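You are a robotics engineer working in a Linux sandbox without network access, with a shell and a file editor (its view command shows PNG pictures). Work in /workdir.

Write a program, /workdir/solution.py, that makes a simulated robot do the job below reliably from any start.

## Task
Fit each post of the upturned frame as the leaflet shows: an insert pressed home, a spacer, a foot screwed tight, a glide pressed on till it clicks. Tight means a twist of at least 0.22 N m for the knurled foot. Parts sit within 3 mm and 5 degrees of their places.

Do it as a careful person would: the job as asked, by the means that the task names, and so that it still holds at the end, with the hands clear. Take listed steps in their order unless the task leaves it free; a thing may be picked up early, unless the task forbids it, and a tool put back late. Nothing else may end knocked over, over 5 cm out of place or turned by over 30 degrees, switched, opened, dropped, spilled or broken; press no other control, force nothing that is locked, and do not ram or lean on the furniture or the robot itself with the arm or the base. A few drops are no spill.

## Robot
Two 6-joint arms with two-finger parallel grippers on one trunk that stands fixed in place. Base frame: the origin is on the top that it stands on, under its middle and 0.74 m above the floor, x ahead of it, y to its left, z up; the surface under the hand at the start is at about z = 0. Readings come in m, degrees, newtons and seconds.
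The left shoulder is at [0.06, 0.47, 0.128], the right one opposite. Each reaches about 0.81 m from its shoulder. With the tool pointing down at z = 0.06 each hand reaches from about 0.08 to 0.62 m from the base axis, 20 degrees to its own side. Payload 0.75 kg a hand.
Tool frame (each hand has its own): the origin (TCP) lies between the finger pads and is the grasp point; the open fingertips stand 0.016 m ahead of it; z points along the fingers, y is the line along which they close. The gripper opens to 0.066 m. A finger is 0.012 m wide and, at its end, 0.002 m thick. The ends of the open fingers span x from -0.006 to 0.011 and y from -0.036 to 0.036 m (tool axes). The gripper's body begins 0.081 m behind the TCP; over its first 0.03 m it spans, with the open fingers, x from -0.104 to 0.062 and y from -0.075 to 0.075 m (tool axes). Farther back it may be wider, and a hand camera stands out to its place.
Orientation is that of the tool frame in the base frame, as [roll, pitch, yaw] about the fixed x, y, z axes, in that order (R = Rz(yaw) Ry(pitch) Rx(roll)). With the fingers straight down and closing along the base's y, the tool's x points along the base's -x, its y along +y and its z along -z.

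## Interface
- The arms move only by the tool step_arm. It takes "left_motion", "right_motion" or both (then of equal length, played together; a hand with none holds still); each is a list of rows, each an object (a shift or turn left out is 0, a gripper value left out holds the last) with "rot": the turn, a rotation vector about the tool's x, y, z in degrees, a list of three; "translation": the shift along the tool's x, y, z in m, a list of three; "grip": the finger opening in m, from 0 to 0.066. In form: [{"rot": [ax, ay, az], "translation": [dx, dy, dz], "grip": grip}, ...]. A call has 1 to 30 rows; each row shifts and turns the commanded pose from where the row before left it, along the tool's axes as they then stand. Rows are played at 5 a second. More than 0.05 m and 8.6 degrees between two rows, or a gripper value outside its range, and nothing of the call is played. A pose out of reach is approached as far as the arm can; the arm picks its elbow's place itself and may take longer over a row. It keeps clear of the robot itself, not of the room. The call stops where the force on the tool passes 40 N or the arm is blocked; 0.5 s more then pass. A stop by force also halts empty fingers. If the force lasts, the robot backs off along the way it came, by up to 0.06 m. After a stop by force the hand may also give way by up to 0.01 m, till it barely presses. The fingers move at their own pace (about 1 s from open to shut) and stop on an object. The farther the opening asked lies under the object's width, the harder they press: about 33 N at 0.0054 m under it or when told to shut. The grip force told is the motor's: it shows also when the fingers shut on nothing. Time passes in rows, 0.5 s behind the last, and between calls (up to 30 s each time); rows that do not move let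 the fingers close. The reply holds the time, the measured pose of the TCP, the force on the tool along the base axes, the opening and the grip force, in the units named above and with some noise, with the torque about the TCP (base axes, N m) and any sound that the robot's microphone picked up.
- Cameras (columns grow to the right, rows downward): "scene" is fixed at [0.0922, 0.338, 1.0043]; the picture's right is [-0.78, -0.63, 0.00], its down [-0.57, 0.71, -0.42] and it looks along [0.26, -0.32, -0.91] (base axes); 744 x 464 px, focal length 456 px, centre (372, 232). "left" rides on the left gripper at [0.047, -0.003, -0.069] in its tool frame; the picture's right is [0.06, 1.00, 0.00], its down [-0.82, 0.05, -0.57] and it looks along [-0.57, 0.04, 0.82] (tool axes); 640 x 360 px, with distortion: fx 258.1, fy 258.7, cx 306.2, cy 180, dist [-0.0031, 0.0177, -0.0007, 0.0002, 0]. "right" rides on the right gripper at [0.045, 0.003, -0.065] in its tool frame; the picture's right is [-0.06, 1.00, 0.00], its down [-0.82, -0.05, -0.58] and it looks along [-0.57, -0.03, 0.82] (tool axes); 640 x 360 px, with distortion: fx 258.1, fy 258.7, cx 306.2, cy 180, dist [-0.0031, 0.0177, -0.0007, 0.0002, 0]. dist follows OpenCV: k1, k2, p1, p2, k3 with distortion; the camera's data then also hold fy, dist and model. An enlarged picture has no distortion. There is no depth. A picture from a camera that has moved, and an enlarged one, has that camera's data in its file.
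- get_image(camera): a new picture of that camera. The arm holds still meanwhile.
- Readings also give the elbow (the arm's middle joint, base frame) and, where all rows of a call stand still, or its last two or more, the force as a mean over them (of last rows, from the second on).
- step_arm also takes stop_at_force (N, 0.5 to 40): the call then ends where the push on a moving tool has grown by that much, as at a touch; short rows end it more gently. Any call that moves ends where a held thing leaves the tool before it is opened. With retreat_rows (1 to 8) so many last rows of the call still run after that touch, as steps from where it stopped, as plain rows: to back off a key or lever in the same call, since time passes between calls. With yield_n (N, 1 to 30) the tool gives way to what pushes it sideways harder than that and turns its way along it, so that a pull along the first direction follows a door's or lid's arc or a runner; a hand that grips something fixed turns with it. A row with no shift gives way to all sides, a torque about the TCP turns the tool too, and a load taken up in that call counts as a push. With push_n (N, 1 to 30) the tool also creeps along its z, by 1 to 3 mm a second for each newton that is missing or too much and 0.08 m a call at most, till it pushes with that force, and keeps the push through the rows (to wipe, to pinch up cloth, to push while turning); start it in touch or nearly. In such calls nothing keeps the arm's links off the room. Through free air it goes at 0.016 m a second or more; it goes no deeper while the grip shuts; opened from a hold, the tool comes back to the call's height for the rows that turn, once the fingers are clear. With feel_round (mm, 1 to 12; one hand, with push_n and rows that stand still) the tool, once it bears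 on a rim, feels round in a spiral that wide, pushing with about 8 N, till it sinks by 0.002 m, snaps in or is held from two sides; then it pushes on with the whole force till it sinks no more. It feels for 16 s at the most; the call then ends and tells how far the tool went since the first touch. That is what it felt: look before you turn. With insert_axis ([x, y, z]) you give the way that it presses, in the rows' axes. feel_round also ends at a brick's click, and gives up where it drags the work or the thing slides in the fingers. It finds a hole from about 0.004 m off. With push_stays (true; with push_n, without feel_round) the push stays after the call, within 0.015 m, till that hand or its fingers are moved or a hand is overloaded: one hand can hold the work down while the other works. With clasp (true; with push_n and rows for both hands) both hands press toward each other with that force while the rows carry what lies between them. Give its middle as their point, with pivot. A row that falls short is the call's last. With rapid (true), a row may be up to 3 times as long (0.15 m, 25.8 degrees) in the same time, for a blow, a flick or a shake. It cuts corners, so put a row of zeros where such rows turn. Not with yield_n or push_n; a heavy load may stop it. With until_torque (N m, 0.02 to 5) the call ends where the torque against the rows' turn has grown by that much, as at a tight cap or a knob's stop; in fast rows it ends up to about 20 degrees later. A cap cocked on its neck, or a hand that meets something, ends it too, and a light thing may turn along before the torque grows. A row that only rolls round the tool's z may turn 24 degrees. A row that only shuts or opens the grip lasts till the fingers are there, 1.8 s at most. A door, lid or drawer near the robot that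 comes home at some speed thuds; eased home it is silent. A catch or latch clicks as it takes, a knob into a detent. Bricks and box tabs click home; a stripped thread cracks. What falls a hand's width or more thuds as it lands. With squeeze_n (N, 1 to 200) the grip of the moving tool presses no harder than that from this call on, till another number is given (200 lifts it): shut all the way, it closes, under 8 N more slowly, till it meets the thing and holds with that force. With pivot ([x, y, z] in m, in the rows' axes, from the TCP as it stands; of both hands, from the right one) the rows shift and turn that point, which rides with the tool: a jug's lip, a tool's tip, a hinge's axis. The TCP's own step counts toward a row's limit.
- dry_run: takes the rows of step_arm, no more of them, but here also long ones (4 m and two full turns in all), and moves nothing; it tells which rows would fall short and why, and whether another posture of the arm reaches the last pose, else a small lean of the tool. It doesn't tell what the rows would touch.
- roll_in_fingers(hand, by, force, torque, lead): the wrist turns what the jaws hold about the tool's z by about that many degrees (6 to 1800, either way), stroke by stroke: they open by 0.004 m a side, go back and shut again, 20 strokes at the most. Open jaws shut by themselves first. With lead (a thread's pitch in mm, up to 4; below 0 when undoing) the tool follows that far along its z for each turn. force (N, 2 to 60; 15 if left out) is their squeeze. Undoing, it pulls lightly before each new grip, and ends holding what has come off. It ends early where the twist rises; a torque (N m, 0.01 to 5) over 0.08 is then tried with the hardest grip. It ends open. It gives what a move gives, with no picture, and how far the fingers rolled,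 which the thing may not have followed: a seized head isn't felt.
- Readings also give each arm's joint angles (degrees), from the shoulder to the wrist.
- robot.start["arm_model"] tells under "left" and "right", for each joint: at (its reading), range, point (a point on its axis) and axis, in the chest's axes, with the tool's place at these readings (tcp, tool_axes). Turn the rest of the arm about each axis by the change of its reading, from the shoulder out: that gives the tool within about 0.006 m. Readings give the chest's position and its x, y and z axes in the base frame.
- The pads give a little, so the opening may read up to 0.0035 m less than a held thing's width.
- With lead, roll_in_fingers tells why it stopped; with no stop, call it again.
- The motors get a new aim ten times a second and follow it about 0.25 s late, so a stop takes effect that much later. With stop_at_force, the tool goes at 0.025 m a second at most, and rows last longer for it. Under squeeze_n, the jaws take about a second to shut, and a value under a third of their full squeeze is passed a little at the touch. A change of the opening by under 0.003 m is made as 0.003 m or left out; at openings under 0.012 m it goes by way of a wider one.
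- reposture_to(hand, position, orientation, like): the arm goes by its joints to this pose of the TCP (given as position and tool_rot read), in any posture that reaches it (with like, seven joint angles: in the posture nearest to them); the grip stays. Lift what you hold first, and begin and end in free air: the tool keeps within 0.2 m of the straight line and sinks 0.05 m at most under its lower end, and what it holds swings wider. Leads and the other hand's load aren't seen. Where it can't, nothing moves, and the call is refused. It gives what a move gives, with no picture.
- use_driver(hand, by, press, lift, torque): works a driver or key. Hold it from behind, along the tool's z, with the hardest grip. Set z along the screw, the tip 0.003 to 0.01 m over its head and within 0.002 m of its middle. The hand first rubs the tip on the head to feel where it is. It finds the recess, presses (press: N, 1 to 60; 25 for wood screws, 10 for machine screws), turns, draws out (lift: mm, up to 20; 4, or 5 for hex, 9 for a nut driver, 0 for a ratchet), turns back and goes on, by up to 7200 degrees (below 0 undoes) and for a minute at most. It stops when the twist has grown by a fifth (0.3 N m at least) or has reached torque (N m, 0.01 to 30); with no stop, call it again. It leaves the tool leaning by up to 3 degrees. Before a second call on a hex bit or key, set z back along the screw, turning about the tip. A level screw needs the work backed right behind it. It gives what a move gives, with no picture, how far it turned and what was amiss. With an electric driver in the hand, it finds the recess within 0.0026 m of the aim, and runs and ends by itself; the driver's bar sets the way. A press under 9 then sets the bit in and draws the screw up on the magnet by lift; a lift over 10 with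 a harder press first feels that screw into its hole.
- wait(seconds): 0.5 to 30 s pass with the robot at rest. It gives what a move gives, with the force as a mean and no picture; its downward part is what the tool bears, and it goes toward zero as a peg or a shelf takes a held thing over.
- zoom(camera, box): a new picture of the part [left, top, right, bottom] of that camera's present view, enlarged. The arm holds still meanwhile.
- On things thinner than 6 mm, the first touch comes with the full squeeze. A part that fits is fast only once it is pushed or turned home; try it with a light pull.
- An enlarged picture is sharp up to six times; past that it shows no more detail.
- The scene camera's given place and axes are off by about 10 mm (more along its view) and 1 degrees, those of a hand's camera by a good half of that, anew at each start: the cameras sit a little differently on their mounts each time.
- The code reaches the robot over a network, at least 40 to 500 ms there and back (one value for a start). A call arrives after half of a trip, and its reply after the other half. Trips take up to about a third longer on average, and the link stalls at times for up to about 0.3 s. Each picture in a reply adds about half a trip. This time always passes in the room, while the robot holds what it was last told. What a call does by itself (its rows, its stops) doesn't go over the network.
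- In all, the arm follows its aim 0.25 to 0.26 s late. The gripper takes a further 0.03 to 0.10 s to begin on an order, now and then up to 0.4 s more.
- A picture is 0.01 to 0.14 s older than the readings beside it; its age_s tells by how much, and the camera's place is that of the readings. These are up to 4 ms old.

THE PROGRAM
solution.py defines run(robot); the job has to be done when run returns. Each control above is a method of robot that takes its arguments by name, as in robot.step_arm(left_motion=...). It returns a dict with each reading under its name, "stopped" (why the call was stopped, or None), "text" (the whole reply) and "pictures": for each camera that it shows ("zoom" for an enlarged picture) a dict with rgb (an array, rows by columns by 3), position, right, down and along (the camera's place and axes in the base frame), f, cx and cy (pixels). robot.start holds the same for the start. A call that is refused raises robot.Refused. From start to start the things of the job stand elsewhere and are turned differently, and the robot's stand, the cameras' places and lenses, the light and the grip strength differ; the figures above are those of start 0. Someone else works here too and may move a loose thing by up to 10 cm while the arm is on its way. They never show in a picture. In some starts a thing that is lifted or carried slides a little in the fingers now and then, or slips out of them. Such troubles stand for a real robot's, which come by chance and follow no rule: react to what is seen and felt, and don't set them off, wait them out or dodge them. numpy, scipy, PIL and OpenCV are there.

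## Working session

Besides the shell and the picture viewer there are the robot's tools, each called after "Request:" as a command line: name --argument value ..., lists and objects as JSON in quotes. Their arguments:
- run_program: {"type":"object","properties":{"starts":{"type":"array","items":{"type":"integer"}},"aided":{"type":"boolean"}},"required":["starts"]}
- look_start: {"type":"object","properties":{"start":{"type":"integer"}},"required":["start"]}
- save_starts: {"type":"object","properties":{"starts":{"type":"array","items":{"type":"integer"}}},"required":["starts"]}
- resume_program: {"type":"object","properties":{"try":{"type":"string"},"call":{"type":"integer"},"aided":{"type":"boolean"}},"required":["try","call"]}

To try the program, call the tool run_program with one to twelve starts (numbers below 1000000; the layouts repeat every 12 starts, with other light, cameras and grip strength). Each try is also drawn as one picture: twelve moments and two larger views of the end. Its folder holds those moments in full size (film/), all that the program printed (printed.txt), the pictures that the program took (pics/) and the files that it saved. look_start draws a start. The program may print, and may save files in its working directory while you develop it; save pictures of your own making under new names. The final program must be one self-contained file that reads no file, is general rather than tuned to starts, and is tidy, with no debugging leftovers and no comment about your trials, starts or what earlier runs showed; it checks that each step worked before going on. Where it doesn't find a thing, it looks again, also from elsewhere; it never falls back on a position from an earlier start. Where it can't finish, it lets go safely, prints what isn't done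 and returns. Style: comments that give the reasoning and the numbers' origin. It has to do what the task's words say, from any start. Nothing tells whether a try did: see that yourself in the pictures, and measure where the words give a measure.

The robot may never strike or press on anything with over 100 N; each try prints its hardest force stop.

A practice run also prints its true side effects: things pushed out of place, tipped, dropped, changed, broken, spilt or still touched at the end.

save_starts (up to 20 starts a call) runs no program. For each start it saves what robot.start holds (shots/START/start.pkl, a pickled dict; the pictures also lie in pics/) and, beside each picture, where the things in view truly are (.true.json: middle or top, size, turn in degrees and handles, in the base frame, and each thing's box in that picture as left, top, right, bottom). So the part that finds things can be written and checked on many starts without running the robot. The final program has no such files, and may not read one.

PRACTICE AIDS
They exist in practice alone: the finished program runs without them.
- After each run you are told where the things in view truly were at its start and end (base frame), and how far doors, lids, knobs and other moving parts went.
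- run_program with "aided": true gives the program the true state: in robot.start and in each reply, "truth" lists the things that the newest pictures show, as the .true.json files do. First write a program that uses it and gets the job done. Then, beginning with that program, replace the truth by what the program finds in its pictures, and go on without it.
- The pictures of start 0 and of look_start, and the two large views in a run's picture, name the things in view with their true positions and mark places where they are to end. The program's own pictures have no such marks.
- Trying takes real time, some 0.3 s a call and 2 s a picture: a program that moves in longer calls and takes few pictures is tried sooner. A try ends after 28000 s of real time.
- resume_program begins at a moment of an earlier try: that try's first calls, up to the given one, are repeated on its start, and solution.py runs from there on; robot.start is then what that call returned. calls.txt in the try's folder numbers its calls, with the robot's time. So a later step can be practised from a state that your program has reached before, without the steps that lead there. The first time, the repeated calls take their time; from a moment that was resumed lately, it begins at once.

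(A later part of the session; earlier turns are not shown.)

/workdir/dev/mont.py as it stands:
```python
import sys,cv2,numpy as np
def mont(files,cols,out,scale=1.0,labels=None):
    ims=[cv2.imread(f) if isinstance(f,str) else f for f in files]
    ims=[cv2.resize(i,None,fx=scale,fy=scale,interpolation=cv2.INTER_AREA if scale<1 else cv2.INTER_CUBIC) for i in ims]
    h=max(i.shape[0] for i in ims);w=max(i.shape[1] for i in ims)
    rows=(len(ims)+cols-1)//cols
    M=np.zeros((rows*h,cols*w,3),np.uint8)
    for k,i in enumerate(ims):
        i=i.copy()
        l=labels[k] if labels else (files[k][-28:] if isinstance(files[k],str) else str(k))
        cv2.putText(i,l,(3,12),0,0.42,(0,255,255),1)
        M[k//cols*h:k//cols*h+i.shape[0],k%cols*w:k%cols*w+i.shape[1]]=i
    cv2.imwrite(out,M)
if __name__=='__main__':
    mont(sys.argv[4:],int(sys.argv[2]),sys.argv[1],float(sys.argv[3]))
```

```bash
cd /workdir/dev; cat src/65_parts.py src/70_hands.py
```

```text
# ---------------------------------------------------------------------------
# Finding parts
# ---------------------------------------------------------------------------

def greyness(view):
    _, red, yellow = np.moveaxis(shades(view), 2, 0)
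    return ramp(np.maximum(red, yellow), 0.7, 0.45)


def looks_plastic(view):
    return greyness(view) * ramp(shades(view)[..., 0], 0.85, 0.7)


def looks_steel(view):
    return greyness(view) * ramp(shades(view)[..., 0], 0.55, 0.7)


def looks_brass(view):
    brightness, red, yellow = np.moveaxis(shades(view), 2, 0)
    # Where it mirrors the lamp it is overexposed, and loses its redness first.
    return np.maximum(ramp(yellow, 1.25, 1.5) * ramp(red / np.maximum(yellow, 0.1), 1.2, 0.95),
                      ramp(brightness, 1.2, 1.4) * ramp(yellow - red, 0.2, 0.5))


def looks_red(view):
    return ramp(shades(view)[..., 1], 2.0, 2.8) * ramp(shades(view)[..., 0], 0.2, 0.35)


class Kind:
    """A sort of part; lengths in mm, from its lower end.

    It is held with `squeeze` newtons by a band that is `width` across and lies between two
    heights, with the fingertips no lower than `tips`, or they would meet what it goes onto.
    `leans` are the angles (degrees) by which its axis can rest off the vertical, the usual one
    first. Once fitted it stands at `seat` above the table. It starts to engage `travel` above
    that, and goes down freely until it is `proud` above it.
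    """

    def __init__(self, name, shape, colour, width, band, tips, leans, seat, travel, proud, squeeze=200):
        self.name, self.shape, self.colour, self.round = name, shape, colour, shape is not INSERT
        self.width, self.tips, self.squeeze = width * MM, tips * MM, squeeze
        self.seat, self.travel, self.proud = seat * MM, travel * MM, proud * MM
        self.middle = np.array([0, 0, np.mean(band) * MM])
        self.skin = np.vstack([place(solid.at, solid.ring(end, 2 * MM)[0])
                               for solid in shape.solids for end in solid.ends])
        self.height, self.leans = self.skin[:, 2].max(), np.array(leans) * DEG

    def resting(self, spot, angle, azimuth):
        """Its pose on the table with the middle of its band over a spot."""
        attitude = turn_z(azimuth) @ turn_y(angle) @ shift(*-self.middle)
        return shift(*spot[:2], -place(attitude, self.skin)[:, 2].min()) @ attitude

    def azimuths(self, angle):
        if abs(np.sin(angle)) > 0.1:
            return np.arange(0, 360, 15) * DEG
        return [0] if self.round else np.arange(0, 90, 10) * DEG


INSERTS = Kind("insert", INSERT, looks_plastic, 38, (20, 29), 21, (0, 180, 82), seat=100, travel=20, proud=1)
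SPACERS = Kind("spacer", SPACER, looks_brass, 26, (0, 12), 4.3, (0, 90), seat=126, travel=3, proud=0)
FEET = Kind("foot", FOOT, looks_steel, 42, (22, 34), 21, (0, 180, 54, 90), seat=120, travel=18, proud=6)
GLIDES = Kind("glide", GLIDE, looks_red, 39, (0, 11.5), 2, (0, 90), seat=154, travel=6, proud=3, squeeze=15)
KINDS = [INSERTS, SPACERS, FEET, GLIDES]


class Part(Thing):
    """A part of some kind at a pose."""

    def __init__(self, kind, at):
        super().__init__(kind.shape, at)
        self.kind = kind

    @property
    def middle(self):
        return place(self.pose, self.kind.middle)


def sight_part(view, part, about, near, far, blockers=()):
    """Fit a part that should be within the spread `near` of its pose, but may be within `far`."""
    best = Fit([view], part, near, about, blockers, windows=(6, 4, 2.5, 2, 1.5))
    # A fit finds edges only some pixels off, so it is also started from the best of many guesses.
    guesses = np.random.default_rng(0).normal(size=(4000, 6)) * far
    moves = np.tile(np.eye(4), (len(guesses), 1, 1))
    moves[:, :3, :3], moves[:, :3, 3] = Rotation.from_rotvec(guesses[:, 3:]).as_matrix(), guesses[:, :3]
    moves = about @ moves @ inverse(about)
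    bar = best.quality + 0.08
    for move in moves[np.argsort(-Edges(view, part, blockers).agreement(moves))[:5]]:
        fit = Fit([view], part, far, about, blockers, start=move @ part.pose)
        if fit.quality > bar and fit.count > best.count / 2:
            best, bar = fit, fit.quality
    best.found = best.quality + colour_match(view, part.kind, best.pose, blockers, contrast=0) > 1.1
    return best


def spread(shifts, turns):
    """Standard deviations of a pose, from mm and degrees."""
    return np.r_[np.array(shifts) * MM, np.array(turns) * DEG]


def colour_match(view, kind, at, blockers=(), contrast=1.0):
    """The share of the kind's colour within a part's outline, less `contrast` times that round it."""
    corners = view.project(place(at, kind.skin))
    low, high = np.maximum(corners.min(axis=0) - 6, 0), np.minimum(corners.max(axis=0) + 6, view.size - 1)
    if np.any(high <= low):
        return 0.0
    pixels = np.stack(np.meshgrid(*np.linspace(low, high, 30).T), -1).reshape(-1, 2)
    rays, back = view.rays(pixels), inverse(at)
    inside = np.isfinite(kind.shape.entry(place(back, view.eye), rays @ back[:3, :3].T))
    depth = place(inverse(view.pose), place(at, kind.middle))[2]
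    seen = view.shows(view.eye + rays * depth, blockers)
    rating = sample(kind.colour(view), pixels)
    inner, outer = rating[inside & seen], rating[~inside & seen]
    return inner.sum() / max(len(inner), 20) - contrast * outer.sum() / max(len(outer), 20)


def blobs(view, kind, blockers):
    """Spots of the area over which the view shows a patch of the kind's colour and about its size."""
    mask = ((kind.colour(view) > 0.5) & (view.hidden == 0)).astype(np.uint8)
    mask = cv2.morphologyEx(mask, cv2.MORPH_CLOSE, np.ones((3, 3)))
    _, _, stats, centres = cv2.connectedComponentsWithStats(mask)
    if len(centres) < 2:
        return []
    spots = view.on_level(centres[1:], kind.middle[2])
    ranges = np.linalg.norm(spots - view.eye, axis=1)
    sizes = np.sqrt(stats[1:, cv2.CC_STAT_AREA]) * ranges / view.focal[0] / kind.width
    keep = (ranges < 0.6) & (sizes > 0.4) & (sizes < 2.2) & view.shows(spots, blockers)
    for axis, (low, high) in enumerate((AREA_X, AREA_Y)):
        keep &= (spots[:, axis] > low) & (spots[:, axis] < high)
    return list(spots[keep])


def nearest_views(views, kind, spot, blockers):
    """The three nearest views that show most of a part at this spot."""
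    skin = place(kind.resting(spot, 0, 0), kind.skin[::8])
    views = sorted((view for view in views if np.linalg.norm(view.eye - spot) < 0.6),
                   key=lambda view: np.linalg.norm(view.eye - spot))
    return list(itertools.islice((view for view in views if view.shows(skin, blockers).mean() > 0.7), 3))


def find_part(views, kind, spot, blockers, radius=14 * MM, contrast=1.0):
    """The part of a kind that lies on the table near a spot, however it lies; None if there is none."""
    step = 1.5 * np.linalg.norm(views[0].eye - spot) / views[0].focal[0]
    steps = np.arange(-radius, radius + step / 2, step)
    moves = np.array([shift(x, y) for x in steps for y in steps])
    # The share of edges found and the colour match add up to 1.35 and more for real parts, and to
    # 1.0 at most for tubes, print and shadows.
    best, best_score = None, 1.1
    for angle in kind.leans:
        guesses = []
        for azimuth in kind.azimuths(angle):
            guess = Part(kind, kind.resting(spot, angle, azimuth))
            edges = [Edges(view, guess, blockers) for view in views]
            scores = sum(each.agreement(moves) for each in edges) / (sum(len(each.points) for each in edges) + 10)
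            guesses.append((scores.max(), moves[scores.argmax()] @ guess.pose))
        for _, at in sorted(guesses, key=lambda guess: -guess[0])[:3]:
            # A foot in the block stands 4 mm higher and may lean by 5 degrees.
            slack = 3 if kind is FEET else 1
            spread = np.r_[5 * MM, 5 * MM, slack * MM, slack * DEG, slack * DEG, 10 * DEG]
            fit = Fit(views, Part(kind, at), spread, shift(*place(at, kind.middle)), blockers)
            score = fit.quality + np.mean([colour_match(view, kind, fit.pose, blockers, contrast) for view in views])
            if score > best_score:
                best, best_score = Part(kind, fit.pose), score
                best.score = score
        if best_score > 1.5:
            break
    return best


def find_parts(room, kind, new_views, views, count):
    """Add up to so many parts of a kind that new views show to the room's loose things."""
    blockers = room.tall_things()
    spots = []
    for spot in (spot for view in new_views for spot in blobs(view, kind, blockers)):
        if min(thing.gap(spot) for thing in room.robot + blockers + room.loose) > 8 * MM:
            near = nearest_views(views, kind, spot, blockers)
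            matches = [colour_match(view, kind, kind.resting(spot, 0, 0), blockers) for view in near]
            if near and np.mean(matches) > 0.15:
                spots.append((np.mean(matches), spot, near))
    tried = []
    for _, spot, near in sorted(spots, key=lambda entry: -entry[0]):
        if (count > 0 and all(np.linalg.norm(spot - other) > 15 * MM for other in tried)
                and all(thing.gap(spot) > 8 * MM for thing in room.loose)):
            tried.append(spot)
            part = find_part(near, kind, spot, blockers)
            if part and all(thing.gap(part.middle) > 8 * MM for thing in room.loose):
                room.loose.append(part)
                count -= 1


# ---------------------------------------------------------------------------
# Taking and carrying parts
# ---------------------------------------------------------------------------

TIP_CORNERS = FINGERTIP + np.array([[5.5, 0, 0], [-5.5, 0, 0]]) * MM
STEEPEST = 52 * DEG      # tilted more, the hand's camera would meet the table
PLAY = 18 * MM           # how much wider than a part the fingers open round it
# Angles between the fingers and a part's axis at which it can be stood upright, and handed over.
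STANDING_HOLDS = np.array([0, 10, 20, 30, 40, 50, -20]) * DEG
HANDING_HOLDS = np.array([180, -160, -140, 160, 110, -110, 130, -125, 90, -90]) * DEG


def hold_for(kind, angle, deeper=0.0):
    """A part's pose in the tool frame if the fingers come at its band so far off its axis."""
    tool = turn_y(np.pi - angle)
    tip = kind.middle + 5 * MM * tool[:3, 2]
    if np.cos(angle) > 0.1:
        tip[2] = max(tip[2], kind.tips + TIP_CORNERS[:, 0].std() * abs(np.sin(angle)))
    return inverse(shift(*tip - deeper * UP) @ tool @ shift(*-FINGERTIP))


class Load:
    """A part in a hand; `hold` is its pose in the tool frame."""

    def __init__(self, arm, kind, hold):
        self.arm, self.kind, self.hold = arm, kind, hold

    def part(self):
        return Part(self.kind, self.arm.tool @ self.hold)

    def spheres(self):
        rim = place(self.hold, self.kind.skin[::6])
        return np.c_[rim, np.full(len(rim), 1 * MM)]

    def is_held(self):
        # The pads give, so the opening reads up to 3.5 mm under the width.
        return -6 * MM < self.arm.opening - self.kind.width < 2 * MM

    def sight(self):
        """Look, and correct the hold: the part can slide and pitch between the pads. Gives the view."""
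        if not self.is_held():
            raise Trouble(f"the {self.kind.name} has slipped out of the fingers")
        view = self.arm.look()
        tool = self.arm.tool_at(view.joints)
        fit = sight_part(view, Part(self.kind, tool @ self.hold), tool @ shift(*FINGERTIP),
                         spread((1.5, 1, 1.5), (1.5, 1.5, 2)), spread((4, 0.7, 4), (1, 8, 1)))
        about=tool@shift(*FINGERTIP); P('  load',self.arm.link.robot.n,round(fit.quality,2),fit.count,fit.found,(to_vector(inverse(about)@fit.pose@inverse(tool@self.hold)@about)*[1e3,1e3,1e3,57,57,57]).round(1)) #D
        self.hold = inverse(tool) @ fit.pose
        return view


class Way:
    """A tool pose that has a part at its place, and the joint angles to look at that place from."""

    def __init__(self, arm, hold, tool, look, cost):
        self.arm, self.hold, self.tool, self.look, self.cost = arm, hold, tool, look, cost


def look_joints(arm, tool, height):
    """Joint angles back along the fingers, from which the camera sees past a load to its place."""
    pivot = shift(*tool[:3, 3]) @ turn_z(heading(tool[:3, 3] - arm.shoulder))
    for swing in np.array([0, 8, 16]) * DEG:
        joints = arm.joints_for(pivot @ turn_y(-swing) @ inverse(pivot) @ tool @ shift(-15 * MM, 0, -height))
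        if joints is not None:
            return joints
    return None


def tool_for(at, hold, spin):
    """The tool pose that has a part at a pose, spun about its axis; the fingertips stay off the table."""
    tool = at @ turn_z(spin) @ inverse(hold)
    return shift(z=max(0, 2.5 * MM - place(tool, TIP_CORNERS)[:, 2].min())) @ tool


def nearest_tool(kind, at, hold, near):
    """Of the tool poses that have a part at a pose, the one most like another."""
    spins = np.arange(0, 360, 1 if kind.round else 90) * DEG
    return tool_for(at, hold, max(spins, key=lambda spin: np.trace(
        (at @ turn_z(spin) @ inverse(hold))[:3, :3].T @ near[:3, :3])))


def best_way(room, arm, kind, at, hold, ignore=()):
    """The best way in which an arm can come down to have a part at a pose, or None."""
    options = []
    for spin in np.arange(0, 360, 15 if kind.round else 90) * DEG:
        tool = tool_for(at, hold, spin)
        if abs(tool[2, 1]) < np.sin(12 * DEG) and -tool[2, 2] > np.cos(STEEPEST):
            path = [arm.joints_for(tool), arm.joints_for(shift(z=kind.travel + 12 * MM) @ tool)]
            if path[0] is not None and path[1] is not None:
                path.append(look_joints(arm, tool, kind.travel + 55 * MM))
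                if path[2] is not None and np.abs(np.diff(path, axis=0)).max() < 40 * DEG:
                    options.append((tool, path))
    if not options:
        return None
    gaps = room.clearance(arm, [joints for _, path in options for joints in path],
                          kind.width + PLAY, ignore).reshape(-1, 3).min(axis=1)
    # Room to spare counts most; then steep fingers, an unrolled forearm and a bent elbow, which
    # keep the arm exact. Places where the fingers have met something before count against a way.
    found = [Way(arm, hold, tool, path[2],
                 max(0, 18 - gap / MM) + (np.pi - lean(tool)) / DEG / 5 + abs(path[0][3]) / DEG / 6
                 + abs(path[0][5]) / DEG / 40 + max(0, 30 - path[1][2] / DEG) / 2
                 + sum(40 * (tool[:3, 1] @ other[:3, 1]) ** 2 for other in room.balked if distance(tool, other) < 30 * MM))
             for (tool, path), gap in zip(options, gaps) if gap > 2 * MM]
    return min(found, key=lambda way: way.cost, default=None)


def ways_by_hold(room, kind, at, angles, ignore=()):
    """The best way for each arm and angle of hold that has one."""
    found = {(arm, angle): best_way(room, arm, kind, at, hold_for(kind, angle), ignore)
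             for arm in room.arms for angle in angles}
    return {key: way for key, way in found.items() if way}


def grasp(arm, part):
    """Shut the fingers on a part that lies between them."""
    hold = inverse(arm.tool) @ part.pose
    load = Load(arm, part.kind, shift(y=-place(hold, part.kind.middle)[1]) @ hold)
    arm.grip(0, squeeze_n=part.kind.squeeze)
    P('  gripped',arm.opening,arm.reading('finger_force')) #D
    if not load.is_held():
        raise Trouble(f"the fingers closed to {arm.opening / MM:.0f} mm, not on the {part.kind.name}")
    return load


def release(arm, way):
    """Open the fingers, rise clear of the part, and look back at it."""
    kind, arm.load = arm.load.kind, None
    arm.grip(kind.width + PLAY)
    arm.go(shift(z=20 * MM) @ arm.tool_at(arm.goal))
    arm.follow([way.look], 0.6)
    return arm.look()


def take(room, way, part):
    """Look at a part from near by, come down to it, grip it and lift it."""
    arm, kind = way.arm, part.kind
    arm.grip(kind.width + PLAY)
    room.travel(arm, way.look)
    seen = find_part([arm.look()], kind, part.middle, room.tall_things(), contrast=0.2)
    if seen is None:
        room.loose.remove(part)
        room.lost_at = part.middle
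        raise Trouble(f"the {kind.name} is no longer where it was")
    P(' take',arm.link.robot.n,kind.name,arm.side,(part.middle*1e3).round(),round((np.pi-lean(way.hold))/DEG),round(way.cost),round(seen.score,2),((seen.middle-part.middle)*1e3).round(1),round(lean(seen.pose)/DEG,1)) #D
    part.pose = seen.pose
    tool = nearest_tool(kind, part.pose, way.hold, way.tool)
    if np.abs(to_vector(inverse(way.tool) @ tool)[3:]).max() > 15 * DEG:
        raise Trouble(f"the {kind.name} lies differently now")
    room.balked.append(tool)
    arm.go(shift(z=kind.travel + 12 * MM) @ tool, pace=0.6)
    arm.come_down_to(tool, 1.3 * MM)
    arm.load = grasp(arm, part)
    room.balked.pop()
    room.loose.remove(part)
    arm.go(shift(z=kind.travel + 12 * MM) @ tool, pace=0.3)
    arm.follow([way.look], 0.6)
    return arm.load


def hand_spheres(tool, opening):
    spheres = np.vstack([finger_spheres(opening), HAND_BODY])
    return place(tool, spheres[:, :3]), spheres[:, 3]


def meeting(room, load, taker):
    """Where two hands can meet with their fingers crossed: joint angles of the giver, and a way for the taker."""
    kind, giver, hold = load.kind, load.arm, hold_for(load.kind, 0)
    options = []
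    for x, spin, cross in itertools.product((0.28, 0.36), np.arange(0, 360, 15) * DEG, (1, -1)):
        # The part is held high between the arms, with its upper end towards the taker.
        at = shift(x, 0, 0.34) @ turn_x(-np.sign(taker.shoulder[1]) * np.pi / 2) @ turn_z(spin) @ shift(*-kind.middle)
        giving = at @ inverse(load.hold)
        taking = at @ turn_z(heading(load.hold[1, :2]) + (1 + cross) * np.pi / 2) @ inverse(hold)
        postures = [giver.joints_for(giving), taker.joints_for(taking), look_joints(taker, taking, 60 * MM)]
        if all(joints is not None for joints in postures) and np.abs(postures[1] - postures[2]).max() < 40 * DEG:
            (first, first_radii), (second, second_radii) = (hand_spheres(tool, kind.width + PLAY) for tool in (giving, taking))
            gap = min((np.linalg.norm(first[:, None] - second, axis=2) - first_radii[:, None] - second_radii).min(),
                      *room.clearance(giver, postures[:1], OPEN), *room.clearance(taker, postures[1:], OPEN))
            cost = max(0, 15 - gap / MM) + sum(abs(joints[3]) + abs(joints[5]) for joints in postures) / DEG / 60
            if gap > 2 * MM:
                options.append((postures[0], Way(taker, hold, taking, postures[2], cost)))
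    if not options:
        raise Trouble(f"the hands cannot meet to turn the {kind.name} over")
    return min(options, key=lambda option: option[1].cost)


def hand_over(room, load):
    """Pass a part that is held from below or from the side to the other hand, which takes it from above."""
    kind, giver = load.kind, load.arm
    taker = room.arms[1 - room.arms.index(giver)]
    joints, way = meeting(room, load, taker)
    room.travel(giver, joints)
    taker.grip(kind.width + PLAY)
    room.move(taker, way.look)
    load.sight()
    part = load.part()
    # Each arm's errors were measured with the hand pointing down; here they are larger.
    fit = sight_part(taker.look(), part, part.pose @ shift(*kind.middle),
                     spread((3, 3, 3), (2, 2, 3)), spread((7, 7, 4), (2, 2, 3)))
    P('  meet',taker.link.robot.n,round(way.cost),round(fit.quality,2),fit.found,(to_vector(inverse(part.pose)@fit.pose)*[1e3,1e3,1e3,57,57,57]).round(1),(joints/DEG).round(),(way.look/DEG).round()) #D
    if not fit.found:
        raise Trouble(f"the {taker.side} camera does not make out the {kind.name} in the other hand")
    part.pose = fit.pose
    tool = nearest_tool(kind, part.pose, way.hold, way.tool)
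    taker.go(tool @ shift(z=-25 * MM))
    taker.come_down_to(tool, 1.3 * MM, back=-tool[:3, 2])
    taker.load, giver.load = grasp(taker, part), None
    giver.grip(kind.width + PLAY)
    giver.go(giver.tool_at(giver.goal) @ shift(z=-70 * MM))
    room.park(giver)
    taker.load.sight()
    return taker.load
```

```bash
cd /workdir/dev; cat src/80_job.py
```

```text
# ---------------------------------------------------------------------------
# The job
# ---------------------------------------------------------------------------

PITCH = 1.5 * MM       # of the feet's M10 thread; 4 turns take up the 6 mm that a foot stands proud
TIGHT = 0.35           # N m; 0.22 are asked for, and the joints' friction blurs the reading by 0.1


class Post:
    """One of the frame's posts: the kinds of part on it, and how far the last one is from home."""

    def __init__(self, room, at):
        self.room, self.at, self.kinds, self.proud, self.parts = room, at, [], 0.0, []

    def seat(self, kind):
        return self.room.frame.pose @ self.at @ shift(z=kind.seat)

    def heights(self):
        return [(kind, kind.seat + self.proud * (kind is self.kinds[-1])) for kind in self.kinds]

    def has(self, kind):
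        return kind in self.kinds and not (self.proud and kind is self.kinds[-1])


class Job:
    def __init__(self, robot):
        self.link = Link(robot)
        self.arms = [Arm(self.link, "left"), Arm(self.link, "right")]
        self.room = Room(self.arms)
        self.survey = Survey(self.room)
        self.posts = [Post(self.room, at) for at in POST_PLACES]

    # -- Keeping track of the frame

    def update_frame(self, at):
        self.room.frame.pose = at
        for post in self.posts:
            post.parts = [Part(kind, at @ post.at @ shift(z=height)) for kind, height in post.heights()]
        self.room.fitted = [part for post in self.posts for part in post.parts]

    def sight_post(self, view, post, blockers=()):
        """The foot of a post as a near view shows it, by the frame and what is fitted on it."""
        shape = FRAME
        for each in self.posts:
            for kind, height in each.heights():
                shape = shape.joined(kind.shape, each.at @ shift(z=height))
        frame = self.room.frame.pose
        top = frame @ post.at @ shift(z=POST_TOP)
        fit = Fit([view], Thing(shape, frame), spread((4, 4, 1), (0.3, 0.3, 1.5)), top, blockers,
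                  windows=(8, 5, 3, 2, 1.5))
        P('  post',self.link.robot.n,round(fit.quality,2),fit.count,(to_vector(inverse(top)@fit.pose@inverse(frame)@top)*[1e3,1e3,1e3,57,57,57]).round(1)) #D
        if fit.quality < 0.5:
            self.frame_in_doubt = True
            raise Trouble("the frame is not where it was")
        top = place(fit.pose @ post.at, [0, 0, POST_TOP])
        upright = shift(*top[:2]) @ turn_z(heading(fit.pose[:, 0]))
        self.update_frame(upright @ inverse(post.at))
        return shift(z=top[2] - POST_TOP) @ upright

    # -- Getting a part into the right hand

    def choose(self, kind, posts):
        """The post to serve next, the way to take a part for it, and the part."""
        room = self.room
        parts = [part for part in room.loose if part.kind is kind]
        outs = [ways_by_hold(room, kind, post.seat(kind), STANDING_HOLDS, post.parts) for post in posts]
        ins = [ways_by_hold(room, kind, part.pose, STANDING_HOLDS, [part])
               or ways_by_hold(room, kind, part.pose, HANDING_HOLDS, [part]) for part in parts]
        # A hold that does not suit the post means setting the part down once on the way.
        plans = [[min(((way.cost + (out[key].cost if key in out else 50), way) for key, way in taking.items()),
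                      key=lambda plan: plan[0], default=(1000, None)) for taking in ins] for out in outs]
        pairs = [pair for pair in zip(*linear_sum_assignment([[cost for cost, _ in row] for row in plans]))
                 if plans[pair[0]][pair[1]][1]]
        P(' choose',[[round(c) for c,_ in row] for row in plans],[round(min((w.cost for w in o.values()),default=-1)) for o in outs]) #D
        if not pairs:
            room.loose = [part for part in room.loose if part not in parts]
            raise Trouble(f"no hand can get at a {kind.name}")
        # The most awkward post comes first, while the others are still low.
        row, column = max(pairs, key=lambda pair: min((way.cost for way in outs[pair[0]].values()), default=0))
        return posts[row], plans[row][column][1], parts[column]

    def ferry_places(self, load, post):
        """Ways to stand a load on the bare table, where a hand that reaches the post can take it."""
        room, kind = self.room, load.kind
        onward = ways_by_hold(room, kind, post.seat(kind), STANDING_HOLDS, post.parts) if post else {}
        arms = [load.arm] + [min(onward.values(), key=lambda way: way.cost).arm] if onward else [load.arm]
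        found = []
        for spot in self.survey.free_spots(arms):
            for azimuth in kind.azimuths(0)[::3]:
                at = kind.resting(spot, 0, azimuth)
                way = best_way(room, load.arm, kind, at, load.hold)
                costs = [way.cost + out.cost + again.cost for (arm, _), out in onward.items() if way
                         for again in [best_way(room, arm, kind, at, out.hold)] if again]
                if costs or (way and not onward):
                    found.append((min(costs, default=way.cost), way, at))
            if len(found) >= 8:
                break
        return [(way, at) for _, way, at in sorted(found, key=lambda entry: entry[0])]

    def set_down(self, load, post=None):
        """Stand a load upright on a spot that a last look shows to be bare."""
        arm, kind, room = load.arm, load.kind, self.room
        for way, at in self.ferry_places(load, post):
            room.travel(arm, way.look)
            view = load.sight()
            P('  spot',(at[:2,3]*1e3).round(),round(way.cost),round(clutter(view, at[:3, 3], [load.part()]),3)) #D
            if clutter(view, at[:3, 3], [load.part()]) < TIDY:
                break
            self.survey.views.append(view)
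        else:
            raise Trouble(f"no place was found to set the {kind.name} down")
        tool = nearest_tool(kind, at, load.hold, way.tool)
        arm.go(shift(z=30 * MM) @ tool)
        arm.come_down_to(shift(z=3 * MM) @ tool, 1.3 * MM)
        arm.go(shift(z=-1.5 * MM) @ tool, pace=0.07)
        room.lost_at = at[:3, 3]
        part = find_part([release(arm, way)], kind, at[:3, 3], room.tall_things(), 25 * MM, contrast=0.2)
        if part is None:
            raise Trouble(f"the {kind.name} has not stayed where it was set down")
        P('  stood',((part.pose[:3,3]-at[:3,3])*1e3).round(1),round(lean(part.pose)/DEG,1)) #D
        room.loose.append(part)

    # -- Fitting

    def press_home(self, arm, kind):
        """Press harder and harder until the part is heard to snap in, and ease off."""
        # Push fits take up to 25 N, the reading includes some friction, and the robot stops at 40 N.
        felt = arm.pressing
        for force in (12, 20, 27, 33, 36):
            if "snap" in self.link.heard or "click" in self.link.heard:
                break
            felt = arm.press(arm.pressing + min(force - felt, 12))
            P('   press',round(arm.pressing),arm.reading('ft_force'),(arm.miss(arm.tool_at(arm.goal))*1e3).round(1)) #D
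        arm.press(0)
        return "snap" in self.link.heard or "click" in self.link.heard

    def lower(self, load, way, post):
        """Bring a load down into its place on a post, as far as it goes freely; tells if it went in."""
        arm, kind = load.arm, load.kind
        self.room.travel(arm, way.look)
        view = load.sight()
        seat = self.sight_post(view, post, [load.part()]) @ shift(z=kind.seat)
        tool = nearest_tool(kind, seat, load.hold, way.tool)
        if np.abs(to_vector(inverse(way.tool) @ tool)[3:]).max() > 6 * DEG:
            return False
        arm.go(shift(z=kind.travel + 12 * MM) @ tool, pace=0.5)
        arm.come_down_to(shift(z=kind.travel + 2.5 * MM) @ tool, 0.6 * MM, tries=6)
        P('  over',self.link.robot.n,(arm.miss(tool)*1e3).round(1)) #D
        self.link.heard = ""
        # A part that has missed its opening is still at the height where it should have engaged.
        engaged = kind.travel - min(2.5 * MM, (kind.travel - kind.proud) / 3)
        arm.go(shift(z=kind.travel - 6 * MM) @ tool, pace=0.1, stop_at_force=25)
        P('  in',(arm.miss(tool)*1e3).round(1),arm.reading('ft_force')) #D
        if arm.miss(tool)[2] > engaged:
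            arm.press(5)
            P('  in5',(arm.miss(tool)*1e3).round(1),arm.reading('ft_force')) #D
        if arm.miss(tool)[2] > engaged and kind is not GLIDES:
            arm.play([{}] * 5, push_n=8, feel_round=4, insert_axis=(-tool[2, :3]).tolist())
            P('  felt',(arm.miss(tool)*1e3).round(1),arm.reading('ft_force')) #D
            if arm.miss(tool)[2] > engaged:
                back_off(arm)
                return False
        rest = kind.proud - 2 * MM - (arm.tool_at(arm.goal) - tool)[2, 3]
        if rest < 0:
            arm.pressing = 0
            arm.go(shift(z=rest) @ arm.tool_at(arm.goal), pace=0.1, stop_at_force=25)
        P('  down',(arm.miss(tool)*1e3).round(1),arm.reading('ft_force')) #D
        if not load.is_held():
            raise Trouble(f"the {kind.name} has slipped out of the fingers")
        return True

    def put_on(self, load, post):
        """Put a load onto a post, if that can be done as it is held, and see that it stays there."""
        arm, kind = load.arm, load.kind
        for _ in range(3):
            way = best_way(self.room, arm, kind, post.seat(kind), load.hold, post.parts)
            if way is None:
                return False
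            if self.lower(load, way, post):
                break
        else:
            return False
        home = kind in (INSERTS, GLIDES) and self.press_home(arm, kind)
        arm.press(0)
        view = release(arm, way)
        post.kinds.append(kind)
        post.proud = 0 if home else kind.proud
        self.check_top(view, post)
        return True

    def check_top(self, view, post):
        """See that a post's newest part sits where it should."""
        kind, height = post.heights()[-1]
        part = Part(kind, self.sight_post(view, post) @ shift(z=height))
        fit = sight_part(view, part, part.pose @ shift(*kind.middle),
                         spread((1, 1, 1), (1, 1, 1)), spread((3, 3, 3), (3, 3, 3)))
        P('  top',round(fit.quality,2),fit.found,(to_vector(inverse(part.pose)@fit.pose)*[1e3,1e3,1e3,57,57,57]).round(1),tr(self.link.robot,post)) #D
        if not fit.found:
            post.kinds.pop()
            post.proud, self.room.lost_at = 0, part.middle
            self.update_frame(self.room.frame.pose)
            raise Trouble(f"the {kind.name} is not on its post")

    def push_with_fingertips(self, kind, post):
        """Press a part home from above that did not snap in while it was held."""
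        way = min(ways_by_hold(self.room, kind, post.seat(kind), STANDING_HOLDS, post.parts).values(),
                  key=lambda way: way.cost, default=None)
        if way is None:
            raise Trouble(f"no hand can get at the {kind.name} to press it")
        arm = way.arm
        # So far apart, the tips bear on the floor of an insert's recess, either side of its thread.
        arm.grip(15 * MM)
        self.room.travel(arm, way.look)
        top = place(self.sight_post(arm.look(), post), [0, 0, kind.seat + kind.height - 3 * MM * (kind is INSERTS)])
        corners = place(way.tool, TIP_CORNERS)
        tool = shift(*top - [*corners.mean(axis=0)[:2], corners[:, 2].min()]) @ way.tool
        arm.go(shift(z=25 * MM) @ tool)
        arm.come_down_to(shift(z=kind.proud + 6 * MM) @ tool, 1 * MM)
        self.link.heard = ""
        arm.go(tool, pace=0.1, stop_at_force=25)
        home = self.press_home(arm, kind)
        back_off(arm)
        if not home:
            raise Trouble(f"the {kind.name} does not snap in")
        post.proud = 0

    def sweep(self, post):
        """The arm, hold and range of spins (from the highest) for the best strokes round a foot."""
        options, seat = [], post.seat(FEET)
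        for arm, angle in itertools.product(self.arms, np.array([0, 12, 18, 24, 30, 38]) * DEG):
            hold, spins = hold_for(FEET, angle, deeper=3 * MM), np.arange(360, -360, -10) * DEG
            run = []
            for spin in spins:
                tool = tool_for(seat, hold, spin)
                low, high = arm.joints_for(tool), arm.joints_for(shift(z=FEET.proud + 8 * MM) @ tool)
                if (low is None or high is None or abs(low[3]) > 50 * DEG
                        or self.room.clearance(arm, [low], FEET.width + PLAY, post.parts)[0] < 8 * MM):
                    run = []
                    continue
                run = [(spin, low, high)] if run and np.abs(low - run[-1][1]).max() > 25 * DEG else run + [(spin, low, high)]
                # Upright, only the wrist turns. Tilted, the whole arm swings and strays from the circle.
                run = run[-10:] if angle else run[-19:]
                middle = run[len(run) // 2]
                look = look_joints(arm, tool_for(seat, hold, middle[0]), 70 * MM)
                if len(run) > 4 and look is not None:
                    cost = (200 / len(run) + angle / DEG / 4 + abs(middle[1][3]) / DEG / 3 + abs(middle[1][5]) / DEG / 40
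                            + max(0, 30 - min(each[2][2] for each in run) / DEG) / 2)
                    options.append((Way(arm, hold, tool_for(seat, hold, middle[0]), look, cost), [each[0] for each in run]))
        if not options:
            raise Trouble("no hand can get round the foot to turn it")
        return min(options, key=lambda option: option[0].cost)

    def screw(self, post):
        """Turn a foot clockwise, stroke by stroke, until it twice resists with the torque asked for."""
        way, spins = self.sweep(post)
        arm = way.arm
        arm.grip(FEET.width + PLAY)
        self.room.travel(arm, way.look)
        seat = self.sight_post(arm.look(), post) @ shift(z=FEET.seat)
        seat = shift(*seat[:3, 3]) @ pose(post.seat(FEET)[:3, :3])
        P(' screw',arm.side,round((np.pi-lean(way.hold))/DEG),len(spins),round(way.cost)) #D

        def tools(spins):
            return [tool_for(shift(z=post.proud) @ seat, way.hold, spin) for spin in spins]

        middle = len(spins) // 2
        arm.go(shift(z=25 * MM) @ tools(spins)[middle])
        arm.come_down_to(tools(spins)[middle], 1 * MM)
        turned, resisted, reached = 0.0, 0, middle
        while resisted < 2:
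            if turned > 2 * np.pi * (FEET.proud / PITCH + 2):
                raise Trouble("the foot turns on and on without getting tight")
            arm.regain_aim()
            arm.go(*tools(spins[reached::-1]), pace=1.2)
            P('   at',(arm.miss(tools(spins)[0])*1e3).round(1)) #D
            grasp(arm, post.parts[-1])
            before = arm.tool
            reply = arm.go(*tools(spins[1:]), pace=0.3 if resisted or post.proud < PITCH / 2 else 1.0, until_torque=TIGHT)
            stroke = (heading(before[:, 1]) - heading(arm.tool[:, 1]) + np.pi / 2) % (2 * np.pi) - np.pi / 2
            P('   stroke',self.link.robot.n,round(stroke/DEG),round((turned+stroke)/DEG),(arm.miss(tools(spins)[-1])*1e3).round(1),arm.reading('ft_force'),arm.reading('torque')) #D
            arm.grip(FEET.width + PLAY)
            turned += stroke
            post.proud = max(post.proud - PITCH * stroke / (2 * np.pi), 0.1 * MM)
            reached = int(np.clip(stroke / (10 * DEG), 0, len(spins) - 1))
            resisted = 0 if not reply["stopped"] else resisted + 1 if stroke < 25 * DEG else 1
        arm.regain_aim()
        arm.go(*tools(spins[reached:middle:-1 if reached > middle else 1]), tools(spins)[middle], pace=1.2)
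        post.proud = 0
        arm.go(shift(z=25 * MM) @ tools(spins)[middle])
        arm.follow([way.look], 0.6)
        self.check_top(arm.look(), post)

    # -- The order of work

    def step(self, kind, posts):
        """Do the next thing that brings the posts nearer to having their parts of a kind."""
        for post in posts:
            if kind in post.kinds:
                return self.screw(post) if kind is FEET else self.push_with_fingertips(kind, post)
        if not any(part.kind is kind for part in self.room.loose):
            self.survey.search(kind)
        post, way, part = self.choose(kind, posts)
        load = take(self.room, way, part)
        if lean(load.hold) < 120 * DEG:
            load = hand_over(self.room, load)
        if not self.put_on(load, post):
            self.set_down(load, post)

    def recover(self):
        """After trouble: get both hands empty and clear, and find the frame again if need be."""
        for arm in self.arms:
            if arm.load and not arm.load.is_held():
                self.room.lost_at, arm.load = arm.tool[:3, 3], None
            if not arm.parked:
                if not arm.load:
                    arm.grip(min(max(arm.opening + 8 * MM, 30 * MM), OPEN))
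                back_off(arm)
        if self.frame_in_doubt:
            self.update_frame(self.survey.find_frame_again())
            self.frame_in_doubt = False
        for arm in self.arms:
            if arm.load:
                self.set_down(hand_over(self.room, arm.load) if lean(arm.load.hold) < 120 * DEG else arm.load)

    def fit_all(self, kind):
        # Each post takes up to three steps (ferry, put on, fasten); the rest are for setbacks.
        troubled = False
        for _ in range(24):
            posts = [post for post in self.posts if not post.has(kind)]
            if not posts:
                return
            try:
                if troubled:
                    self.recover()
                troubled = False
                self.step(kind, posts)
                CK(self) #D
            except Trouble as trouble:
                print(f"Setback: {trouble}.")
                P('TROUBLE',self.link.robot.n,trouble) #D
                troubled = True
        raise Trouble(f"too many setbacks with the {kind.name}")

    def work(self):
        self.survey.explore()
        for kind in KINDS:
            find_parts(self.room, kind, self.survey.views, self.survey.views, 4)
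        P(self.link.robot.n,'survey',len(self.survey.views),''.join(p.kind.name[0] for p in self.room.loose)); CK(self); ST0(self) #D
        for kind in KINDS:
            self.fit_all(kind)

    frame_in_doubt = False


def back_off(arm):
    """Take a hand that is down among things straight up."""
    arm.pressing = 0
    tool = arm.tool_at(arm.goal)
    if tool[2, 3] < 0.22:
        arm.go(shift(z=40 * MM) @ tool, pace=0.3)
```

```bash
cd /workdir/dev; cat build.py rec.py e11.py e12.py lib.py
```

```text
import sys,glob,re
src=''.join(open(f).read() for f in sorted(glob.glob('/workdir/dev/src/*.py')))
if len(sys.argv)>1: src+=open('/workdir/dev/rec.py').read()+''.join(open(f).read() for f in sys.argv[1:])
else: src=''.join(l for l in src.splitlines(True) if not l.rstrip().endswith('#D'))
open('/workdir/solution.py','w').write(src); compile(src,'solution.py','exec')

# ======================= DEV ONLY =======================
import pickle, time, sys, traceback, os
np.set_printoptions(precision=4,suppress=True,linewidth=170)
_out=None
def P(*a):
    global _out
    if _out is None: _out=open('out.txt','w')
    print(*a,file=_out,flush=True)
class Rec:
    def __init__(s,robot):
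        s._r=robot; s.start=robot.start; s.Refused=robot.Refused; s.n=0; s.truth=robot.start.get('truth'); s.f=open('rec.pkl','wb'); s._put('start',{},robot.start); s.t0=time.time()
    def _put(s,name,kw,r):
        rec=dict(r); rec['pictures']={c:{a:b for a,b in p.items() if a!='rgb'} for c,p in r.get('pictures',{}).items()}
        pickle.dump((name,kw,rec),s.f); s.f.flush()
    def __getattr__(s,name):
        def f(**kw):
            s.n+=1
            try: r=getattr(s._r,name)(**kw)
            except s.Refused as e:
                s._put(name,kw,{'refused':str(e)}); raise
            if r.get('truth'): s.truth=r['truth']
            s._put(name,kw,r); return r
        return f
def extra(r): return r['text'].split('chest axes')[1].split('\n',1)[-1].split(']]')[-1].replace('\n',' ')[:400]
KN={k.name:k for k in KINDS}
def _load(run):
    L=[]
    with open(run+'/rec.pkl','rb') as f:
        while True:
            try: L.append(pickle.load(f))
            except EOFError: break
    import glob
    fs=sorted([f for f in glob.glob(run+'/pics/*.png') if not f.split('/')[-1].startswith('000_')],key=lambda f:int(f.split('/')[-1].split('_')[0])); j=0
    for i,(n,k,r) in enumerate(L):
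        for c,p in r.get('pictures',{}).items():
            if i==0: p['file']=f'{run}/pics/000_{c}.png'
            else: p['file']=fs[j]; j+=1
    return L
def _pic(p): return dict(p,rgb=cv2.imread(p['file'])[:,:,::-1].copy())
def CK(job):
    room=job.room; rb=job.arms[0].link.robot
    with open('ck.pkl','ab') as f:
        pickle.dump(dict(n=rb.n,origin=getattr(job,'origin',os.getcwd()),errors=[a.errors for a in job.arms],frame=room.frame.pose,leaflet=room.leaflet[0].pose,
            loose=[(p.kind.name,p.pose) for p in room.loose],posts=[[k.name for k in p.kinds] for p in job.posts],proud=[p.proud for p in job.posts],parked=[a.parked for a in job.arms]),f)
    P('CK',rb.n)
def RESUME(robot,run,n):
    run='/workdir/runs/'+run; ck=None
    with open(run+'/ck.pkl','rb') as f:
        while True:
            try: c=pickle.load(f)
            except EOFError: break
            if c['n']<=n: ck=c
    L=_load(ck['origin']); now=robot.start; robot.n=n
    robot.start=dict(L[0][2]); robot.start['pictures']={c:_pic(p) for c,p in robot.start['pictures'].items()}
    job=Job(robot); job.origin=ck['origin']; room=job.room; link=job.arms[0].link
    for a,e,pk in zip(job.arms,ck['errors'],ck['parked']): a.errors=e; a.calibrated=True; a.register(a.first_view); a.parked=pk
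    for i,(nm,k,r) in enumerate(L[:52]):
        if 'left_position' in r: link.readings=r
        if nm=='get_image':
            a=job.arms[k['camera']=='right']; a.aim=np.zeros(6); job.survey.views.append(a.view(_pic(r['pictures'][k['camera']])))
    link.readings=now if 'left_position' in now else robot.wait(seconds=.5)
    for a in job.arms: a.aim=np.zeros(6); a.lose_aim()
    room.frame=Thing(FRAME,ck['frame']); job.survey.mark_leaflet(Thing(LEAFLET,ck['leaflet']))
    room.loose=[Part(KN[k],at) for k,at in ck['loose']]
    for p,ks in zip(job.posts,ck['posts']): p.kinds=[KN[k] for k in ks]
    for p,x in zip(job.posts,ck.get('proud',[0]*4)): p.proud=x
    job.update_frame(room.frame.pose)
    return job
def tr(robot,post): 
    return [(t['name'].split()[-1],t['centre'],t.get('tilt'),t['yaw']) for t in robot.truth or [] if t['centre'][2]>.05 and ('frame' in t['name'] or np.linalg.norm(np.array(t['centre'][:2])-post.seat(INSERTS)[:2,3])<.04)]
def ST0(job): pickle.dump(dict(errors=[a.errors for a in job.arms],frame=job.room.frame.pose,leaflet=job.room.leaflet[0].pose),open('state.pkl','wb'))
def run(robot):
    robot=Rec(robot)
    try:
        job=RESUME(robot,'012_start5',308)
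        job.posts[2].kinds.pop(); job.posts[2].proud=.001; job.update_frame(job.room.frame.pose)
        try: job.push_with_fingertips(SPACERS,job.posts[2]) if 0 else None
        except Trouble as t: P(t)
        job.posts[2].kinds.append(SPACERS); job.posts[2].proud=.001
        job.push_with_fingertips(SPACERS,job.posts[2])
        for kind in KINDS: job.fit_all(kind)
    except Exception: P(traceback.format_exc())
    P('end',robot.n,time.time()-robot.t0,time.process_time())
def variant(arm,tool,mode):
    back=UP; out=[]
    goal=arm.solve_true(tool,arm.goal)
    run_up=arm.solve_true(shift(*8*MM*back)@tool,goal)-goal
    rise=np.array([(place(arm.tool_at(goal+st),FINGERTIP)-place(tool,FINGERTIP))@back for st in np.eye(6)*DEG])
    least=1.5*FRICTION+.1*DEG
    run_up=np.where(np.abs(run_up)>least,run_up,np.where(rise<-.2*MM,-least,least))
    for attempt in range(4):
        if mode==0:
            rows=arm.rows_through(arm.line(shift(*8*MM*back)@tool),.25); arm.play(rows+arm.rows_through(arm.line(tool),.1),stop_at_force=25)
            out.append(arm.miss(tool)); arm.bias=arm.bias+.8*(arm.goal-arm.joints); arm.goal=arm.joints
        else:
            n=(0,6,14)[mode]
            rows=arm.rows_through([goal+run_up],.3)+[{}]
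            arm.sense=-np.sign(run_up); rows+=arm.rows_through([goal+run_up*s for s in np.linspace(1,0,n+1)[1:]],1)
            arm.play(rows); out.append(arm.miss(tool)); arm.bias=arm.bias+(.8,.6,.5,.5)[attempt]*(arm.goal-arm.joints)
    return out
def run(robot):
    robot=Rec(robot)
    try:
        job=RESUME(robot,'013_start5',667); room=job.room; R=[]
        for arm,poses in ((job.arms[1],[(.41,0,.22,54,26),(.26,0,.22,60,12),(.45,-.15,.1,40,20),(.3,-.25,.1,40,0),(.2,-.2,.1,140,0),(.52,-.2,.1,30,30)]),(job.arms[0],[(.41,0,.22,-54,26),(.26,.25,.22,-40,0),(.41,.25,.22,-60,0),(.3,.42,.1,0,0)])):
            for x,y,z,az,tl in poses:
                tool=shift(x,y,z)@tool_attitude(az*DEG,tl*DEG); up=arm.joints_for(tool@shift(z=-.05)); 
                if up is None or arm.joints_for(tool) is None: P('skip',x,y); continue
                o=[]
                for mode in (0,1,2):
                    room.travel(arm,up); arm.go(shift(z=.012)@tool,pace=.5); o.append(variant(arm,tool,mode))
                o=np.array(o)*1e3; R.append(o); P(arm.side,x,y,'xy',np.linalg.norm(o[...,:2],axis=-1).round(1).tolist(),'z',o[...,2].round(1).tolist())
        R=np.array(R); P(np.sqrt((R[...,:2]**2).sum(-1).mean(0)).round(2),np.sqrt((R[...,2]**2).mean(0)).round(2))
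    except Exception: P(traceback.format_exc())
    P('end',robot.n,time.time()-robot.t0,time.process_time())
import glob as _g, json
for _f in sorted(_g.glob('/workdir/dev/src/*.py')): exec(compile(open(_f).read(),_f,'exec'))
import pickle, glob
np.set_printoptions(precision=4,suppress=True,linewidth=170)
from mont import mont
def load(run):
    """list of (name, kwargs, reply) with pictures restored"""
    run=glob.glob(f'/workdir/runs/{run}')[0]; L=[]
    with open(run+'/rec.pkl','rb') as f:
        while True:
            try: L.append(pickle.load(f))
            except EOFError: break
    fs=sorted([f for f in glob.glob(run+'/pics/*.png') if not f.split('/')[-1].startswith('000_')],key=lambda f:int(f.split('/')[-1].split('_')[0])); j=0
    for i,(n,k,r) in enumerate(L):
        for c,p in r.get('pictures',{}).items():
            if i==0: p['file']=f'{run}/pics/000_{c}.png'
            else: p['file']=fs[j]; j+=1
    return L
def pic(p):
    if isinstance(p,str): p=dict(json.load(open(p[:-4]+'.json')),file=p)
    return dict(p,rgb=cv2.imread(p['file'])[:,:,::-1].copy())
def bright(rgb,sc=1,g=0.6):
    im=cv2.resize(rgb[:,:,::-1],None,fx=sc,fy=sc,interpolation=cv2.INTER_CUBIC); return (255*(im/255.)**g).astype(np.uint8)
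def dots(im,uv,sc=1,col=(0,255,0),r=1):
    for u in uv:
        if np.abs(u).max()<5000: cv2.circle(im,tuple(int(x) for x in np.round((u+.5)*sc-.5)),r,col,-1)
    return im
class FakeRobot:
    def __init__(s,L): s.start=dict(L[0][2]); s.start['pictures']={c:pic(p) for c,p in s.start['pictures'].items()}
def replay(run,sel=None):
    """room, views (calibrated, with .n = call number, .truth), list"""
    L=load(run); st=pickle.load(open(glob.glob(f'/workdir/runs/{run}')[0]+'/state.pkl','rb')); link=Link(FakeRobot(L)); arms=[Arm(link,'left'),Arm(link,'right')]
    for a,e in zip(arms,st['errors']): a.errors=e; a.calibrated=True; a.register(a.first_view)
    room=Room(arms); room.frame=Thing(FRAME,st['frame']); room.leaflet=[Thing(LEAFLET,st['leaflet']),Thing(LEAFLET_STAND,st['leaflet'])]; V=[]; tr=None
    for i,(n,k,r) in enumerate(L):
        if 'left_position' in r: link.readings=r
        if r.get('truth'): tr=r['truth']
        if n=='get_image' and k['camera']!='scene' and (sel is None or i in sel):
            a=arms[k['camera']=='right']; a.aim=np.zeros(6); v=a.view(pic(r['pictures'][k['camera']])); v.n=i; v.truth=tr; V.append(v)
    return room,V,L
def truth_parts(L,room):
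    T={}
    for n,k,r in L:
        for t in r.get('truth') or []: T[t['name'].split()[-1],tuple(t['centre'])]=t
    f=[t for k,t in T.items() if k[0]=='frame'][0]; F=shift(*f['centre'][:2])@turn_z(f['yaw']*DEG)
    if F[:3,0]@room.frame.pose[:3,0]<0: F=F@turn_z(np.pi)
    G=room.frame.pose@inverse(F)
    return [(k[0],place(G,t['centre']),t) for k,t in T.items() if k[0]!='frame']
def P(*a): print(*a)
def replay2(run,origin):
    """views of a resumed run: room, {call: view}, list"""
    room,_,L0=replay(origin,sel=[]); link=room.arms[0].link
    run=glob.glob(f'/workdir/runs/{run}')[0]; L=[]
    with open(run+'/rec.pkl','rb') as f:
        while True:
            try: L.append(pickle.load(f))
            except EOFError: break
    fs=sorted(glob.glob(run+'/pics/*.png'),key=lambda f:int(f.split('/')[-1].split('_')[0]))
    need=sum(len(r.get('pictures',{})) for n,k,r in L[1:]); fs=fs[len(fs)-need:]; j=0; V={}
    n0=int(open(run+'/calls.txt').read().strip().split('\n')[-1].split()[0])-len(L)+1
    for i,(n,k,r) in enumerate(L):
        if 'left_position' in r: link.readings=r
        if i and n=='get_image':
            p=r['pictures'][k['camera']]; p['file']=fs[j]; j+=1
            a=room.arms[k['camera']=='right']; a.aim=np.zeros(6); v=a.view(pic(p)); v.n=n0+i; v.truth=r.get('truth'); V[v.n]=v
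    return room,V,L
def overlay(v,things,box=None,sc=2):
    im=bright(v.rgb,sc,0.8)
    for t in things: dots(im,Edges(v,t,spacing=4).pixels,sc)
    return im if box is None else im[box[1]*sc:box[3]*sc,box[0]*sc:box[2]*sc]
```

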